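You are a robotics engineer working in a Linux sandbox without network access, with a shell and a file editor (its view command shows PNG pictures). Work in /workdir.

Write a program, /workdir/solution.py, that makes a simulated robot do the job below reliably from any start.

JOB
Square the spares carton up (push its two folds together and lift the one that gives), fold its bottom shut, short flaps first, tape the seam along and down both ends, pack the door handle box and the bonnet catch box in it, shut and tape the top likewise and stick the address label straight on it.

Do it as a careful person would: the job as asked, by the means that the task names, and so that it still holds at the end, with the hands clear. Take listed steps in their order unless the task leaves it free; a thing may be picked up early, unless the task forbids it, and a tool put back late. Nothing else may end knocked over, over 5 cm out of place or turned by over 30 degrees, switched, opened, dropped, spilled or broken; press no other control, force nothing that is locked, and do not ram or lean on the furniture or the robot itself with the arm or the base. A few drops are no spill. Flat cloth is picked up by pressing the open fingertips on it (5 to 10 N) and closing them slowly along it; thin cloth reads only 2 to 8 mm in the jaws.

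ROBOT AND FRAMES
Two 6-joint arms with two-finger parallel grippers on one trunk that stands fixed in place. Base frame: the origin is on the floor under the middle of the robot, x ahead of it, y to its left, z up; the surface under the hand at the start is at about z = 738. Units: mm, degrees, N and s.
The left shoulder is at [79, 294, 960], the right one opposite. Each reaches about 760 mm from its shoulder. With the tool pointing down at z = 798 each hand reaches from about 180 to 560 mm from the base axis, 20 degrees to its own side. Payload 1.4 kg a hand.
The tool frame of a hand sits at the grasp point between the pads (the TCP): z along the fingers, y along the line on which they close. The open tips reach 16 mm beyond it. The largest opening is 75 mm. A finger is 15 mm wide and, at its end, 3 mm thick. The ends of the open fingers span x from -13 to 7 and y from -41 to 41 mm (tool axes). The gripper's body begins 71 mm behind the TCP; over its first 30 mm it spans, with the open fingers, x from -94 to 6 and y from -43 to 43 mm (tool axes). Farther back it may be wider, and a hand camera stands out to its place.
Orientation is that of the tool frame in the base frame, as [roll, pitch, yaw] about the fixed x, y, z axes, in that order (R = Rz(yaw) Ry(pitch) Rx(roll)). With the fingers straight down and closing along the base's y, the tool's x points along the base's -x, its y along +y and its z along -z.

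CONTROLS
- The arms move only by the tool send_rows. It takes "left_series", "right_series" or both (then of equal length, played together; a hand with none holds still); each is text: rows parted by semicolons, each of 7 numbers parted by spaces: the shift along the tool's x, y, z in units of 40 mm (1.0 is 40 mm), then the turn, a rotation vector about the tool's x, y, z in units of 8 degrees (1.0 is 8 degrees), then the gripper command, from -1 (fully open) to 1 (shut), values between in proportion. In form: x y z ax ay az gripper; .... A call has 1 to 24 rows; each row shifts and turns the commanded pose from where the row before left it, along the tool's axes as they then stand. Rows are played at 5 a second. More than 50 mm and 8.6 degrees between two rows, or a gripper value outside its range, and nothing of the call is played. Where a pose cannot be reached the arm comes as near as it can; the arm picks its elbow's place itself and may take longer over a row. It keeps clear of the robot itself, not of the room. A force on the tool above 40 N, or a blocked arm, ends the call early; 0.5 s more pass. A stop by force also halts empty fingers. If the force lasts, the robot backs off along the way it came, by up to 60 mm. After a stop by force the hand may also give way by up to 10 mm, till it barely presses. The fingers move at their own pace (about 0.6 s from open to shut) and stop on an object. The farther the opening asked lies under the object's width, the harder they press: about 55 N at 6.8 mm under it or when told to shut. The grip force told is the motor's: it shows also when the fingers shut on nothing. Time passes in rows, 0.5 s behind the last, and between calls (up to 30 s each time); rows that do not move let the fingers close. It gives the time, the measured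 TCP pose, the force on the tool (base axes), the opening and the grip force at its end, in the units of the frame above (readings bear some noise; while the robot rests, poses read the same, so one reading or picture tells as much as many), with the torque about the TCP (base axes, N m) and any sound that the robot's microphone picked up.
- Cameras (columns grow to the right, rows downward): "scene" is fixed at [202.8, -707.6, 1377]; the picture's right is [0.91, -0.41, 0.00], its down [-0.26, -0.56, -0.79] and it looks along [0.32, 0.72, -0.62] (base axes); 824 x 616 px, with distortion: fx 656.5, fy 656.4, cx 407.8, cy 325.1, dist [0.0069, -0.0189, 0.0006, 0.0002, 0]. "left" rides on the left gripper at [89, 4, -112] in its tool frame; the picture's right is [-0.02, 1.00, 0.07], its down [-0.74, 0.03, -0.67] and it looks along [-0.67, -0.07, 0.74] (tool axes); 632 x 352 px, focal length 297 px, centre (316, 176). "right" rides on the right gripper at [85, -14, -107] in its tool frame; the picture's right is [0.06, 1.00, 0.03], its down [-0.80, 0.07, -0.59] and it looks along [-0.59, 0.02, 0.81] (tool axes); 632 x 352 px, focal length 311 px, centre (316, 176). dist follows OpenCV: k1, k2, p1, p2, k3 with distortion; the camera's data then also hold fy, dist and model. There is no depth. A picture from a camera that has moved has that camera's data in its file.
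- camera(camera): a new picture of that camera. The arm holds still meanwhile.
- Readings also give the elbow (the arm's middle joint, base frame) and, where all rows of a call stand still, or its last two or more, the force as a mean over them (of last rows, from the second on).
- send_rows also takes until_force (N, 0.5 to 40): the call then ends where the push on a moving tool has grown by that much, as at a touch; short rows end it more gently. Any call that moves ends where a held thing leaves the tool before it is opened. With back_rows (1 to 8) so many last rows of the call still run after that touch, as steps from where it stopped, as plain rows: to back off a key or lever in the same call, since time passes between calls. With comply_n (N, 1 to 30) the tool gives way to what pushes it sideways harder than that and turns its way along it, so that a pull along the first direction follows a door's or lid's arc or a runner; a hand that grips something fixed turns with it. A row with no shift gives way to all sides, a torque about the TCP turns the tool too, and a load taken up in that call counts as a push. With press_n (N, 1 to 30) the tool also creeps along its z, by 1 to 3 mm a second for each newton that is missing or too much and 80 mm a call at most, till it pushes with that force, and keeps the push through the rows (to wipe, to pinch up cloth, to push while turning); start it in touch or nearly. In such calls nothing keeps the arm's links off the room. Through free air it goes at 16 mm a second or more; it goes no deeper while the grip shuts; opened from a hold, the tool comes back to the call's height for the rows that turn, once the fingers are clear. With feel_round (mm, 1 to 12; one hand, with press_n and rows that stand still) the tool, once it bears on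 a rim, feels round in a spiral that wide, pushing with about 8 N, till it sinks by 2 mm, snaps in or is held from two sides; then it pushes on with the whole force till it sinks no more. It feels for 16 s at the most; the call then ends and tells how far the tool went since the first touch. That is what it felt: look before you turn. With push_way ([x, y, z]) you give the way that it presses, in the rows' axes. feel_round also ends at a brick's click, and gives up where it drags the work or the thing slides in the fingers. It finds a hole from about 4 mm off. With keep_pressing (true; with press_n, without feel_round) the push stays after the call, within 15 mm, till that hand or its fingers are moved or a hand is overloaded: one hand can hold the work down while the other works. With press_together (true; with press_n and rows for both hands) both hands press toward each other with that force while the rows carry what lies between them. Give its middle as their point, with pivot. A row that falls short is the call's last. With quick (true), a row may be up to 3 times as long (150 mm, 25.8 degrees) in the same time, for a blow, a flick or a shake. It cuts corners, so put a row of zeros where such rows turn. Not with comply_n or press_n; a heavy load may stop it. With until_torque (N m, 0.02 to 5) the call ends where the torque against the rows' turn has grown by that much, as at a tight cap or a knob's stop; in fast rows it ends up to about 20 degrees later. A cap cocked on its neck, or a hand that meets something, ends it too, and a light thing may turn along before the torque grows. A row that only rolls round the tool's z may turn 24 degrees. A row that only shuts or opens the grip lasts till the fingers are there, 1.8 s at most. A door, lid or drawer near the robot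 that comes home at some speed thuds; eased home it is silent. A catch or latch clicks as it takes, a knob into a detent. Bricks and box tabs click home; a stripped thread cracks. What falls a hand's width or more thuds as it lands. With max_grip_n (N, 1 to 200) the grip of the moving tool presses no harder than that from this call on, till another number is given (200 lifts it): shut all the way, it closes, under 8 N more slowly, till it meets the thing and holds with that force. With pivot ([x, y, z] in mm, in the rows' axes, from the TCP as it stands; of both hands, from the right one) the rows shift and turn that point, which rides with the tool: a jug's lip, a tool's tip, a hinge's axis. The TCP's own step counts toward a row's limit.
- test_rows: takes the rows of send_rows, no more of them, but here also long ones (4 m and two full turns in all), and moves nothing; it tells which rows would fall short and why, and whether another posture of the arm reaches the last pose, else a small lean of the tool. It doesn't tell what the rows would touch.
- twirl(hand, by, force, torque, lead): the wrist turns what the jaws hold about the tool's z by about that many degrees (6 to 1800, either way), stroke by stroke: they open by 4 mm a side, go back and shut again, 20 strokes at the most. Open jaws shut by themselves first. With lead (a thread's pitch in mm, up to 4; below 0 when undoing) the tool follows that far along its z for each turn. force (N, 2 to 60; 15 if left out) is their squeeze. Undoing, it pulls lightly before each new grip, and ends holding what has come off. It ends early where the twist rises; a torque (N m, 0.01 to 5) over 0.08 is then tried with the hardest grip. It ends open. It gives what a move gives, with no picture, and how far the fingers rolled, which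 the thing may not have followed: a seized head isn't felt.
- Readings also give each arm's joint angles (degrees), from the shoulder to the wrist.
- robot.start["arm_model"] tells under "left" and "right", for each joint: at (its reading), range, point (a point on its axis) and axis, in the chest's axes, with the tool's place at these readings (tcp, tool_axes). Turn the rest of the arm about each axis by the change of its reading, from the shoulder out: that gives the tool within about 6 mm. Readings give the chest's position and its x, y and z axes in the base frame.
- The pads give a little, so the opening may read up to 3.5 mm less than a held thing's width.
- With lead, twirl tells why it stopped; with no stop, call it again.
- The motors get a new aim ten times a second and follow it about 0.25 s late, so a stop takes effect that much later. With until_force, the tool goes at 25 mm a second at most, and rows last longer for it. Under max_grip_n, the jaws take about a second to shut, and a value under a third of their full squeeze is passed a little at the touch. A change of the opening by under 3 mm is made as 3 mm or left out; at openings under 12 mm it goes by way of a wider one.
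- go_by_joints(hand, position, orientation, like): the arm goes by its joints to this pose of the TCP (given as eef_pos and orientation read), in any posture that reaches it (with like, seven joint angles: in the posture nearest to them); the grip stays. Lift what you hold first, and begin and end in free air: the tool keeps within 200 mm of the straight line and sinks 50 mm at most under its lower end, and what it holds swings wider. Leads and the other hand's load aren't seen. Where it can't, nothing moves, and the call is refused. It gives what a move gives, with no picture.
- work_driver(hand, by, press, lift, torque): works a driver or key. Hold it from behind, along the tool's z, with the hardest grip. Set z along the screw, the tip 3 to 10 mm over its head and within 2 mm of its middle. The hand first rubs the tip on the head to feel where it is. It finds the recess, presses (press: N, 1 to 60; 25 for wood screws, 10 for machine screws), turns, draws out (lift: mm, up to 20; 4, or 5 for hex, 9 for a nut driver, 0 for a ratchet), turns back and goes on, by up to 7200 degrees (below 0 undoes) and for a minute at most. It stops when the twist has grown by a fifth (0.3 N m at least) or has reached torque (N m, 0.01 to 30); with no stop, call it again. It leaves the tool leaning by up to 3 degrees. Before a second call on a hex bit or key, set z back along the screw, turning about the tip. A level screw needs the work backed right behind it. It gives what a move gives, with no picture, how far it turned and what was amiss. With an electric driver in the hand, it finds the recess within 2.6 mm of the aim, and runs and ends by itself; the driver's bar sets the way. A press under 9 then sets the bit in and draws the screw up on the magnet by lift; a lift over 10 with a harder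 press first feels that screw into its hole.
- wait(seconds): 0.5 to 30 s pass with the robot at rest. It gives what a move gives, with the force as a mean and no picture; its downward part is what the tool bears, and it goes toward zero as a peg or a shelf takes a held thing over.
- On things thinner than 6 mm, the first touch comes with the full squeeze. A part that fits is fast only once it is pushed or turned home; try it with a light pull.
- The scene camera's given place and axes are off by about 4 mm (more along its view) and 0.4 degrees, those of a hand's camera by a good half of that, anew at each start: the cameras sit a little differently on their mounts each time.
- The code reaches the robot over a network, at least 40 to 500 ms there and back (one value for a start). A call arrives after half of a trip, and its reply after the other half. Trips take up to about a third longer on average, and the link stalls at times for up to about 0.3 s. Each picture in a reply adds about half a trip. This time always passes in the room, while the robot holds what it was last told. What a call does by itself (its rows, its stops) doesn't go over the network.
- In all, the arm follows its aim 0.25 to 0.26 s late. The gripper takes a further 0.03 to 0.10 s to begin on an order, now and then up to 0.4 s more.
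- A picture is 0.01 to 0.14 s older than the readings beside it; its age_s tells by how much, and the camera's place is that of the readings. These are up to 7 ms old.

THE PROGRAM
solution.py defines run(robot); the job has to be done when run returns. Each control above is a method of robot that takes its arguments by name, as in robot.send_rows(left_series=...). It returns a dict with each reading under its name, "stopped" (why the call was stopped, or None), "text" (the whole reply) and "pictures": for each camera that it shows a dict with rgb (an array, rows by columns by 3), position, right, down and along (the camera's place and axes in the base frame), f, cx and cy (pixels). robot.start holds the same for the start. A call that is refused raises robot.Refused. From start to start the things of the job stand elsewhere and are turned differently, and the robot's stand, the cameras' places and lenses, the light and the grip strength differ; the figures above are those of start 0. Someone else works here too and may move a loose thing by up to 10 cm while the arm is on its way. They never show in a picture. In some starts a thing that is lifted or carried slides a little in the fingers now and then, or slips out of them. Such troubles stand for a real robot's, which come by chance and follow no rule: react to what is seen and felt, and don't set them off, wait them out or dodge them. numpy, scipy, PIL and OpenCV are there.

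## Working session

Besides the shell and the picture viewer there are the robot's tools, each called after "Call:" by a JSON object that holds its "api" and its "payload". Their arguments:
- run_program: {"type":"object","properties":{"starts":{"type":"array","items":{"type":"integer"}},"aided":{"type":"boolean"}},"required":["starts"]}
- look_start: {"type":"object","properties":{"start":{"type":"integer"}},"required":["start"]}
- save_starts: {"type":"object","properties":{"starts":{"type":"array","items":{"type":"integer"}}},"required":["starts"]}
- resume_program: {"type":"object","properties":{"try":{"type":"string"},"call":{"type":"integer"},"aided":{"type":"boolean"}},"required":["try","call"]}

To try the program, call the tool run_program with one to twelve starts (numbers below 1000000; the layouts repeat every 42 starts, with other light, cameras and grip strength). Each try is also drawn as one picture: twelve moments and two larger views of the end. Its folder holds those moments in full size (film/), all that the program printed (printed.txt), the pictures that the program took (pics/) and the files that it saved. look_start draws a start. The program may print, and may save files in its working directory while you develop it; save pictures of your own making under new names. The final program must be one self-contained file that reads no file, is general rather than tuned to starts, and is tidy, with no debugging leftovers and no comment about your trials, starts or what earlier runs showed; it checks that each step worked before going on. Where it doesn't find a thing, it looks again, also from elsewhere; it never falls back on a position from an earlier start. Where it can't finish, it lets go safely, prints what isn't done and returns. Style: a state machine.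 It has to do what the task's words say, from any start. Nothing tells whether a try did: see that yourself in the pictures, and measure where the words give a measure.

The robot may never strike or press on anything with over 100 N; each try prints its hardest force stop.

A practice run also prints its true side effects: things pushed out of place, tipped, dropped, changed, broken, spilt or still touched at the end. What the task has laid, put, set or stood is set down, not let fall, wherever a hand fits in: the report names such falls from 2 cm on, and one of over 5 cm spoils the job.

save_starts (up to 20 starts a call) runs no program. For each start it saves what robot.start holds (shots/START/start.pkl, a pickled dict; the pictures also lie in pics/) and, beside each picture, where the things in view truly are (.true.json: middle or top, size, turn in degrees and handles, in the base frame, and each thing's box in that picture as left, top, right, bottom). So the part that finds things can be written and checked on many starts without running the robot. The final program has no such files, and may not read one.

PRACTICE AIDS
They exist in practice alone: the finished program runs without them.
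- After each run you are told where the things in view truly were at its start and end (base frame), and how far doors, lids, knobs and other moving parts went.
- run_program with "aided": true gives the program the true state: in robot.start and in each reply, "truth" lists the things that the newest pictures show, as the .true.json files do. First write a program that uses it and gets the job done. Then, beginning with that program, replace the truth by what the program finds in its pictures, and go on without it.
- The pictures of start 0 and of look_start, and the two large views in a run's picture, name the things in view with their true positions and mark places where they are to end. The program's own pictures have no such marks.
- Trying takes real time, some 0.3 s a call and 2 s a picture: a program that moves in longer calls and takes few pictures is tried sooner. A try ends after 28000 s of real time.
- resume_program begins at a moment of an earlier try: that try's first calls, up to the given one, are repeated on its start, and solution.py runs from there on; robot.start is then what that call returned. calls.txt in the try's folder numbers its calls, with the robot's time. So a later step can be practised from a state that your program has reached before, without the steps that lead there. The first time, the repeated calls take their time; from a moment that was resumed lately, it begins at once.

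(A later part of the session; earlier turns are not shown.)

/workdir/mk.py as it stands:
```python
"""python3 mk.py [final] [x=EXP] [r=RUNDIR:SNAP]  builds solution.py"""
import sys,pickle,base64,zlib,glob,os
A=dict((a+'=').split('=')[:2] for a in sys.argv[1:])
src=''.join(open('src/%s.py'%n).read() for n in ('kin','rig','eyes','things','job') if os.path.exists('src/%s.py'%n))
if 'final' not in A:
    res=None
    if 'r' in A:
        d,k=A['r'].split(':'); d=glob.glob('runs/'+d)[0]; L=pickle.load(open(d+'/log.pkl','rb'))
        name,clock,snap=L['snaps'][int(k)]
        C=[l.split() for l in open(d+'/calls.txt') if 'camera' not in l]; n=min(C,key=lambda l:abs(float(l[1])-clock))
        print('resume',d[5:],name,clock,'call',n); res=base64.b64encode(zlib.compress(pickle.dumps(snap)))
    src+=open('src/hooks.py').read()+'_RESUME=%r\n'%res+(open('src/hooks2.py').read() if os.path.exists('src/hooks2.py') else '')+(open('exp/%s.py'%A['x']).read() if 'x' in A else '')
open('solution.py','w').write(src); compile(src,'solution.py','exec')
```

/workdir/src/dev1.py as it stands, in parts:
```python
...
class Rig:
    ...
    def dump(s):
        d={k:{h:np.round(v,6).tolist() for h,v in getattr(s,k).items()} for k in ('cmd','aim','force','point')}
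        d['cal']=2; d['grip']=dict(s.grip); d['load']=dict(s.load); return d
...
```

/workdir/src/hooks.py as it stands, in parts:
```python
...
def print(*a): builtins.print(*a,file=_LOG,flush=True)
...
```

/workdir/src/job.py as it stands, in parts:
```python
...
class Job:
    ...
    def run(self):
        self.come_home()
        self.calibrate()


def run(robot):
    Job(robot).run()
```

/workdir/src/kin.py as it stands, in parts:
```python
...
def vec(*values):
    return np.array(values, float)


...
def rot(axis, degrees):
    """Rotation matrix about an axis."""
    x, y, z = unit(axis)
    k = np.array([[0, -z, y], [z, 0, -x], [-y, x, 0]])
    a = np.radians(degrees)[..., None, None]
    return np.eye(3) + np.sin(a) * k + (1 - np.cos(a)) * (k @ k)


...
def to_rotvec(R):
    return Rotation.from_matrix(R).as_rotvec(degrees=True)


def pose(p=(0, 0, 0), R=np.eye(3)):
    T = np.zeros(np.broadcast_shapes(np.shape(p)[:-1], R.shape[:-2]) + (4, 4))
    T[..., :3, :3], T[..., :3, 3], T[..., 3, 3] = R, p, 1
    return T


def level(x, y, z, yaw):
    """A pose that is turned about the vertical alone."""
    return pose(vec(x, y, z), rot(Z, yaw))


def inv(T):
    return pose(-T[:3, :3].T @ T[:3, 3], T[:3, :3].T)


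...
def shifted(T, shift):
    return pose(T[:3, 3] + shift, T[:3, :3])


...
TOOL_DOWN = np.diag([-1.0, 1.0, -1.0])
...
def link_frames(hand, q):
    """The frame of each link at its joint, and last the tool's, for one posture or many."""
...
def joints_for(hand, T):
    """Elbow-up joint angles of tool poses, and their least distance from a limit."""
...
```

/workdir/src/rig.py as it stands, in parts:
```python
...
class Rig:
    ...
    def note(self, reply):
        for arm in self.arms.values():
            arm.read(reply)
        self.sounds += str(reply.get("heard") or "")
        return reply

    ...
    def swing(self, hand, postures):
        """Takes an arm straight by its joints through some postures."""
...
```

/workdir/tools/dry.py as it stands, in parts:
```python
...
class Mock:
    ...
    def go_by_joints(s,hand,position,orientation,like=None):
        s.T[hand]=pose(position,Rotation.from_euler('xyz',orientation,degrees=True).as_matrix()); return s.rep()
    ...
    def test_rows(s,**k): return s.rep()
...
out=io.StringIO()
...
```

View /workdir/v/a.png

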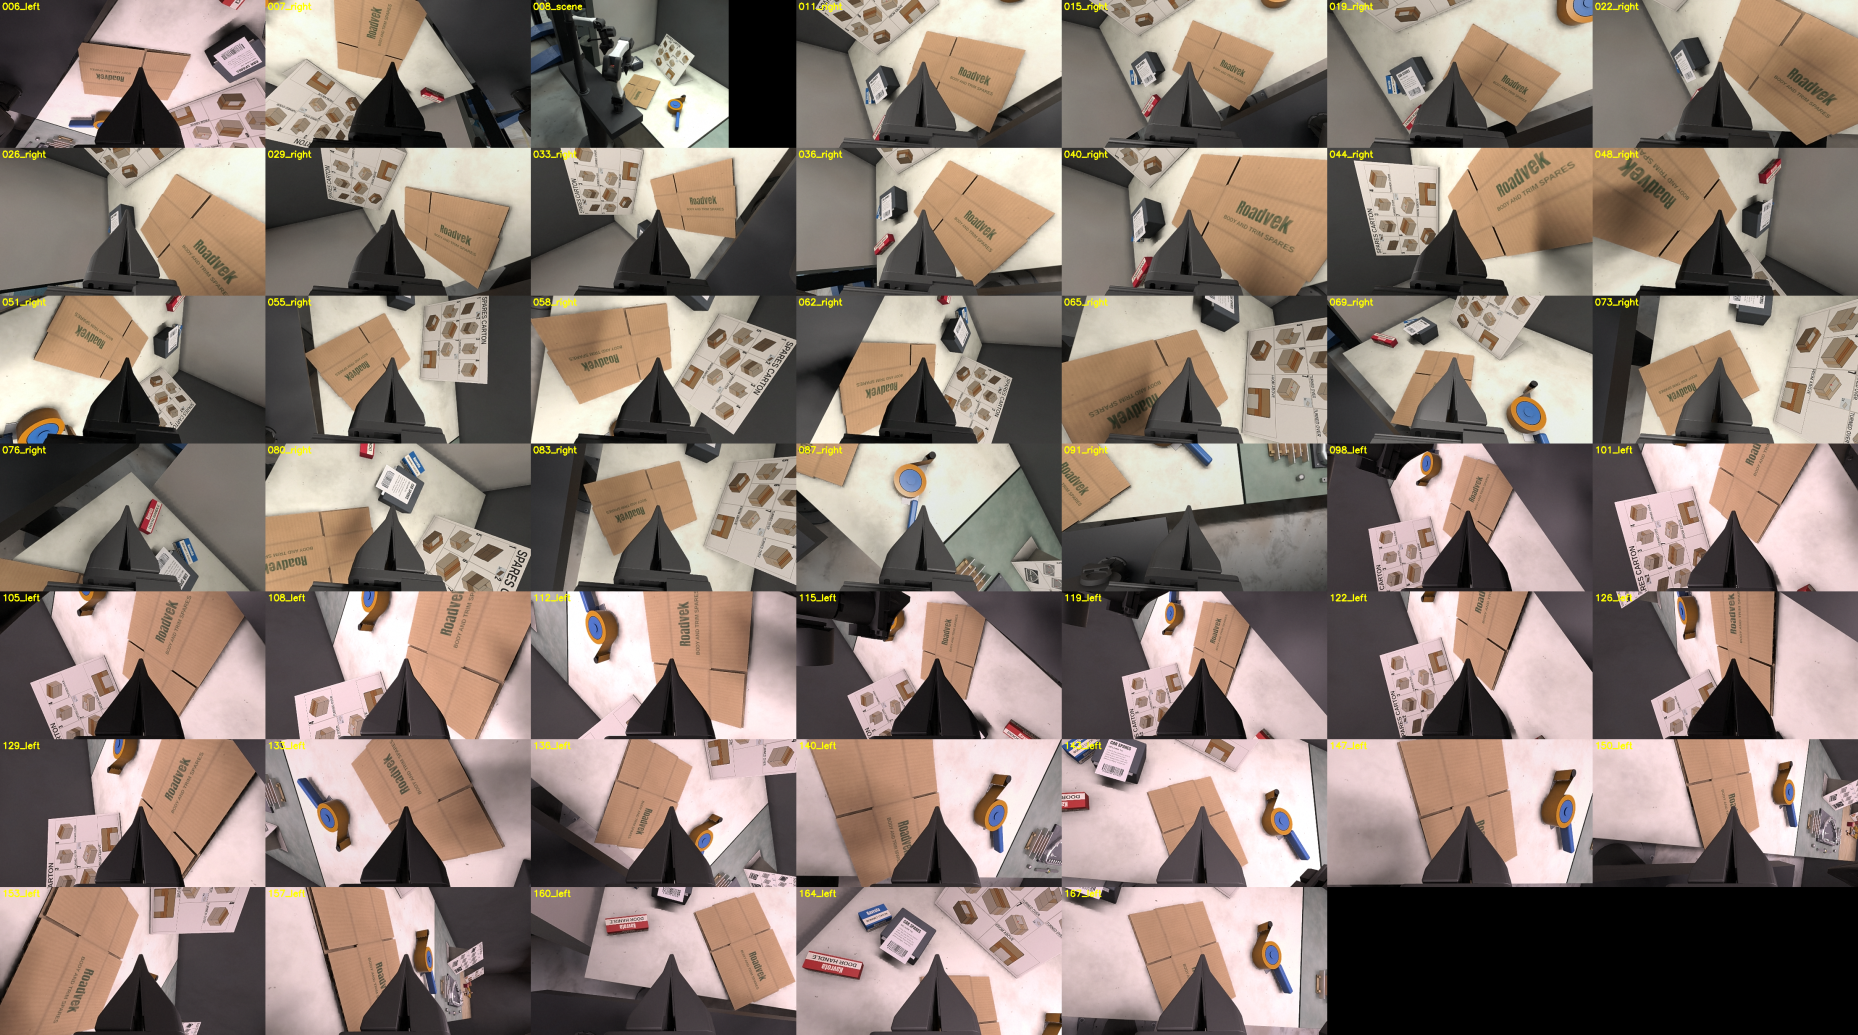

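```bash
cd /workdir && cat > exp/x1.py <<'E'
def _main(job):
    job.run()
    arm=job.rig.arms['right']; rs=np.random.RandomState(int(_R.start['left_eef_pos'][0])); out=[]
    while len(out)<30:
        p=rs.uniform((20,-600),(220,-430)); T=level(*p,769,rs.uniform(-180,180))@pose(R=rot(Y,-rs.uniform(0,35))@TOOL_DOWN@rot(Z,rs.choice([0,180]))); rows=[]; c=arm.command
        W=[link_frames('right',vec(-50,-10,100,80,0,0))[-1]]+[shifted(T,Z*z) for z in range(200,-1,-10)]
        if joints_for('right',np.array(W))[1].min()<5: continue
        for A in W:
            D=inv(c)@A; c=A; rows.append(' '.join('%.4f'%x for x in [*D[:3,3]/40,*to_rotvec(D[:3,:3])/8,0]))
        out.append((T,job.rig.robot.test_rows(right_series=';'.join(rows))['text']))
    pickle.dump(out,open('probe.pkl','wb'))
    T=link_frames('right',vec(20,0,100,60,20,40))[-1]; job.rig.note(job.rig.robot.go_by_joints(hand='right',position=T[:3,3].tolist(),orientation=Rotation.from_matrix(T[:3,:3]).as_euler('xyz',degrees=True).tolist()))
    print(arm.read_joints,_R.last['text'][-200:]); arm.command=T; arm.joints=vec(20,0,100,60,20,40)
    for d in (10,-10):
        job.rig.swing('right',[arm.joints+d,arm.joints]); print(arm.read_joints)
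E
python3 mk.py x=x1;  python3 tools/dry.py 10 | head -1; grep -c Traceback /tmp/out.txt
```

```text
dry ok 129 calls
0
```

Call:
{"api": "run_program", "payload": {"starts": [10,22,33], "aided": true}}

```text
start 10: the program ran to its end; ended at 202 s after 176 calls; force stops 0; side effects: none; picture: runs/048_start10/film.png
truly, at the start (base frame, mm): door handle box middle [561.0, 186.0, 766.0], turned 98.0 degrees; spares carton inside top [402.0, -194.0, 825.0], turned 111.0 degrees; bonnet catch box middle [414.0, 97.0, 767.0], turned -43.0 degrees; address label middle [650.0, -15.0, 822.0], turned -113.0 degrees; spares carton right bottom flap middle [377.0, -11.0, 751.0], turned to -0.0 degrees (shut 90.0, open 0.0); spares carton left top flap middle [292.0, -268.0, 755.0], turned to 0.0 degrees (shut 90.0, open 0.0); spares carton right wall middle [297.0, -41.0, 751.0], turned to 2.0 degrees (shut 90.0, open 0.0); spares carton back bottom flap middle [391.0, -38.0, 758.0], turned to 0.0 degrees (shut 90.0, open 0.0); spares carton left wall middle [371.0, -238.0, 755.0], turned to 2.0 degrees (shut 90.0, open 0.0); spares carton front top flap middle [278.0, -241.0, 749.0], turned to 0.0 degrees (shut 90.0, open 0.0); spares carton back wall middle [308.0, -70.0, 758.0], turned to 178.0 degrees (shut 90.0, open 0.0); spares carton left bottom flap middle [451.0, -208.0, 755.0], turned to 0.0 degrees (shut 90.0, open 0.0); spares carton front bottom flap middle [444.0, -179.0, 749.0], turned to 0.0 degrees (shut 90.0, open 0.0); spares carton back top flap middle [225.0, -101.0, 758.0], turned to 0.0 degrees (shut 90.0, open 0.0); leaflet middle [522.0, -457.0, 879.0], turned -153.0 degrees; blue tape gun middle [124.0, -514.0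, 776.0], turned -16.0 degrees
truly, at the end (base frame, mm): door handle box middle [561.0, 186.0, 766.0], turned 98.0 degrees; spares carton inside top [402.0, -194.0, 825.0], turned 111.0 degrees; bonnet catch box middle [414.0, 97.0, 767.0], turned -43.0 degrees; address label middle [650.0, -15.0, 822.0], turned -113.0 degrees; spares carton back wall middle [308.0, -70.0, 758.0], turned to 178.0 degrees (shut 90.0, open 0.0); spares carton right wall middle [297.0, -41.0, 751.0], turned to 2.0 degrees (shut 90.0, open 0.0); spares carton back top flap middle [225.0, -101.0, 758.0], turned to 0.0 degrees (shut 90.0, open 0.0); spares carton back bottom flap middle [391.0, -38.0, 758.0], turned to 0.0 degrees (shut 90.0, open 0.0); spares carton right bottom flap middle [377.0, -11.0, 751.0], turned to -0.0 degrees (shut 90.0, open 0.0); spares carton left wall middle [371.0, -238.0, 755.0], turned to 2.0 degrees (shut 90.0, open 0.0); spares carton front top flap middle [278.0, -241.0, 749.0], turned to 0.0 degrees (shut 90.0, open 0.0); spares carton front bottom flap middle [444.0, -179.0, 749.0], turned to 0.0 degrees (shut 90.0, open 0.0); spares carton left top flap middle [292.0, -268.0, 755.0], turned to 0.0 degrees (shut 90.0, open 0.0); spares carton left bottom flap middle [451.0, -208.0, 755.0], turned to 0.0 degrees (shut 90.0, open 0.0); leaflet middle [522.0, -457.0, 879.0], turned -153.0 degrees; label feeder middle [674.0, -25.0, 784.0], turned -113.0 degrees
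truly, parts that move: spares carton right bottom flap turns from 90 (shut) to 0 (open) degrees: -0 at the start, -0 to -0 on the way, -0 at the end; spares carton left top flap turns from 90 (shut) to 0 (open) degrees: 0 at the start, 0 to 0 on the way, 0 at the end; spares carton right wall turns from 90 (shut) to 0 (open) degrees: 2 at the start, 2 to 2 on the way, 2 at the end; spares carton back bottom flap turns from 90 (shut) to 0 (open) degrees: 0 at the start, 0 to 0 on the way, 0 at the end; spares carton left wall turns from 90 (shut) to 0 (open) degrees: 2 at the start, 2 to 2 on the way, 2 at the end; spares carton front top flap turns from 90 (shut) to 0 (open) degrees: 0 at the start, 0 to 0 on the way, 0 at the end; spares carton back wall turns from 90 (shut) to 0 (open) degrees: 178 at the start, 178 to 178 on the way, 178 at the end; spares carton left bottom flap turns from 90 (shut) to 0 (open) degrees: 0 at the start, 0 to 0 on the way, 0 at the end

start 22: the program ran to its end; ended at 235 s after 178 calls; force stops 0; side effects: none; picture: runs/048_start22/film.png
truly, at the start (base frame, mm): spares carton middle [455.0, -87.0, 749.0], turned -133.0 degrees; door handle box middle [623.0, 43.0, 767.0], turned -91.0 degrees; spares carton inside top [422.0, -57.0, 826.0], turned -133.0 degrees; bonnet catch box middle [582.0, 195.0, 768.0], turned 133.0 degrees; address label middle [711.0, -58.0, 823.0], turned -138.0 degrees; spares carton back bottom flap middle [288.0, -136.0, 759.0], turned to 0.0 degrees (shut 90.0, open 0.0); spares carton back wall middle [353.0, -197.0, 759.0], turned to 178.0 degrees (shut 90.0, open 0.0); spares carton front bottom flap middle [390.0, -26.0, 749.0], turned to 0.0 degrees (shut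 90.0, open 0.0); spares carton back top flap middle [418.0, -257.0, 759.0], turned to 0.0 degrees (shut 90.0, open 0.0); spares carton left bottom flap middle [413.0, -7.0, 756.0], turned to 0.0 degrees (shut 90.0, open 0.0); spares carton left wall middle [475.0, -65.0, 756.0], turned to 2.0 degrees (shut 90.0, open 0.0); spares carton front top flap middle [520.0, -147.0, 749.0], turned to 0.0 degrees (shut 90.0, open 0.0); spares carton left top flap middle [538.0, -123.0, 756.0], turned to 0.0 degrees (shut 90.0, open 0.0); blue tape gun middle [208.0, -503.0, 777.0], turned 48.0 degrees
truly, at the end (base frame, mm): spares carton middle [455.0, -87.0, 749.0], turned -133.0 degrees; door handle box middle [623.0, 43.0, 767.0], turned -91.0 degrees; spares carton inside top [422.0, -57.0, 826.0], turned -133.0 degrees; bonnet catch box middle [582.0, 195.0, 768.0], turned 133.0 degrees; address label middle [711.0, -58.0, 823.0], turned -138.0 degrees; spares carton back bottom flap middle [288.0, -136.0, 759.0], turned to 0.0 degrees (shut 90.0, open 0.0); spares carton back wall middle [353.0, -197.0, 759.0], turned to 178.0 degrees (shut 90.0, open 0.0); spares carton front bottom flap middle [390.0, -26.0, 749.0], turned to 0.0 degrees (shut 90.0, open 0.0); spares carton left bottom flap middle [413.0, -7.0, 756.0], turned to 0.0 degrees (shut 90.0, open 0.0); spares carton left wall middle [475.0, -65.0, 756.0], turned to 2.0 degrees (shut 90.0, open 0.0); spares carton back top flap middle [418.0, -257.0, 759.0], turned to 0.0 degrees (shut 90.0, open 0.0); spares carton front top flap middle [520.0, -147.0, 749.0], turned to 0.0 degrees (shut 90.0, open 0.0); spares carton left top flap middle [538.0, -123.0, 756.0], turned to 0.0 degrees (shut 90.0, open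 0.0)
truly, parts that move: spares carton back bottom flap turns from 90 (shut) to 0 (open) degrees: 0 at the start, 0 to 0 on the way, 0 at the end; spares carton back wall turns from 90 (shut) to 0 (open) degrees: 178 at the start, 178 to 178 on the way, 178 at the end; spares carton front bottom flap turns from 90 (shut) to 0 (open) degrees: 0 at the start, 0 to 0 on the way, 0 at the end; spares carton back top flap turns from 90 (shut) to 0 (open) degrees: 0 at the start, 0 to 0 on the way, 0 at the end; spares carton left bottom flap turns from 90 (shut) to 0 (open) degrees: 0 at the start, 0 to 0 on the way, 0 at the end; spares carton left wall turns from 90 (shut) to 0 (open) degrees: 2 at the start, 2 to 2 on the way, 2 at the end; spares carton front top flap turns from 90 (shut) to 0 (open) degrees: 0 at the start, 0 to 0 on the way, 0 at the end; spares carton left top flap turns from 90 (shut) to 0 (open) degrees: 0 at the start, 0 to 0 on the way, 0 at the end

start 33: the program ran to its end; ended at 195 s after 178 calls; force stops 0; side effects: none; picture: runs/048_start33/film.png
truly, at the start (base frame, mm): spares carton middle [436.0, -344.0, 741.0], turned -112.0 degrees; door handle box middle [466.0, -35.0, 756.0], turned 105.0 degrees; spares carton inside top [394.0, -327.0, 817.0], turned -112.0 degrees; bonnet catch box middle [356.0, -81.0, 757.0], turned -127.0 degrees; address label middle [592.0, -21.0, 814.0], turned -120.0 degrees; spares carton front bottom flap middle [353.0, -311.0, 741.0], turned to 0.0 degrees (shut 90.0, open 0.0); spares carton back bottom flap middle [298.0, -450.0, 750.0], turned to 0.0 degrees (shut 90.0, open 0.0); spares carton left bottom flap middle [368.0, -284.0, 747.0], turned to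 0.0 degrees (shut 90.0, open 0.0); spares carton back wall middle [380.0, -483.0, 750.0], turned to 178.0 degrees (shut 90.0, open 0.0); spares carton left wall middle [447.0, -316.0, 747.0], turned to 2.0 degrees (shut 90.0, open 0.0); spares carton left top flap middle [526.0, -347.0, 747.0], turned to 0.0 degrees (shut 90.0, open 0.0); spares carton front top flap middle [518.0, -377.0, 741.0], turned to 0.0 degrees (shut 90.0, open 0.0); spares carton back top flap middle [463.0, -516.0, 750.0], turned to 0.0 degrees (shut 90.0, open 0.0); leaflet middle [728.0, -367.0, 872.0], turned -104.0 degrees; blue tape gun middle [507.0, -679.0, 768.0], turned -11.0 degrees
truly, at the end (base frame, mm): spares carton middle [436.0, -344.0, 741.0], turned -112.0 degrees; door handle box middle [466.0, -35.0, 756.0], turned 105.0 degrees; spares carton inside top [394.0, -327.0, 817.0], turned -112.0 degrees; bonnet catch box middle [356.0, -81.0, 757.0], turned -127.0 degrees; address label middle [592.0, -21.0, 814.0], turned -120.0 degrees; spares carton left bottom flap middle [368.0, -284.0, 747.0], turned to 0.0 degrees (shut 90.0, open 0.0); spares carton front bottom flap middle [353.0, -311.0, 741.0], turned to 0.0 degrees (shut 90.0, open 0.0); spares carton left wall middle [447.0, -316.0, 747.0], turned to 2.0 degrees (shut 90.0, open 0.0); label feeder middle [615.0, -34.0, 776.0], turned -120.0 degrees; spares carton left top flap middle [526.0, -347.0, 747.0], turned to 0.0 degrees (shut 90.0, open 0.0); spares carton front top flap middle [518.0, -377.0, 741.0], turned to 0.0 degrees (shut 90.0, open 0.0); spares carton back bottom flap middle [298.0, -450.0, 750.0], turned to 0.0 degrees (shut 90.0, open 0.0)
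truly, parts that move: spares carton front bottom flap turns from 90 (shut) to 0 (open) degrees: 0 at the start, 0 to 0 on the way, 0 at the end; spares carton back bottom flap turns from 90 (shut) to 0 (open) degrees: 0 at the start, 0 to 0 on the way, 0 at the end; spares carton left bottom flap turns from 90 (shut) to 0 (open) degrees: 0 at the start, 0 to 0 on the way, 0 at the end; spares carton back wall turns from 90 (shut) to 0 (open) degrees: 178 at the start, 178 to 178 on the way, 178 at the end; spares carton left wall turns from 90 (shut) to 0 (open) degrees: 2 at the start, 2 to 2 on the way, 2 at the end; spares carton left top flap turns from 90 (shut) to 0 (open) degrees: 0 at the start, 0 to 0 on the way, 0 at the end; spares carton front top flap turns from 90 (shut) to 0 (open) degrees: 0 at the start, 0 to 0 on the way, 0 at the end; spares carton back top flap turns from 90 (shut) to 0 (open) degrees: 0 at the start, 0 to 0 on the way, 0 at the end
```

```bash
cd /workdir; for s in 10 22 33; do grep -v "^right \[\|^left \[\|^chest\|^right_" runs/048_start$s/out.txt | cut -c1-200; done
```

```text
[ 19.9  -0.5 100.5  59.5  20.   39.9] 4.6
[ 20.5   0.7 100.1  59.9  20.1  40.1]
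[ 19.9  -0.6 100.   60.1  19.6  40. ]
[20.  -0.  99.8 60.1 19.8 39.8] 9.7
[ 20.3  -0.2 100.7  59.8  20.   40.5]
[19.8 -0.2 99.7 60.1 19.8 39.9]
[ 19.9  -0.2 100.1  60.1  20.   39.7] .5
[20.1  0.4 99.9 60.4 19.9 40. ]
[19.4 -0.3 99.7 60.4 20.1 39.4]
```

```bash
cd /workdir && ls && wc -l src/*.py
```

```text
b.sh
exp
mk.py
o.sh
p.sh
pics
runs
shots
solution.py
src
start0
tools
v
z.sh
   90 src/dev0.py
  170 src/dev1.py
  192 src/eyes.py
   51 src/hooks.py
   73 src/job.py
  199 src/kin.py
  144 src/kin0.py
  181 src/kin_old.py
  253 src/rig.py
 1353 total
```

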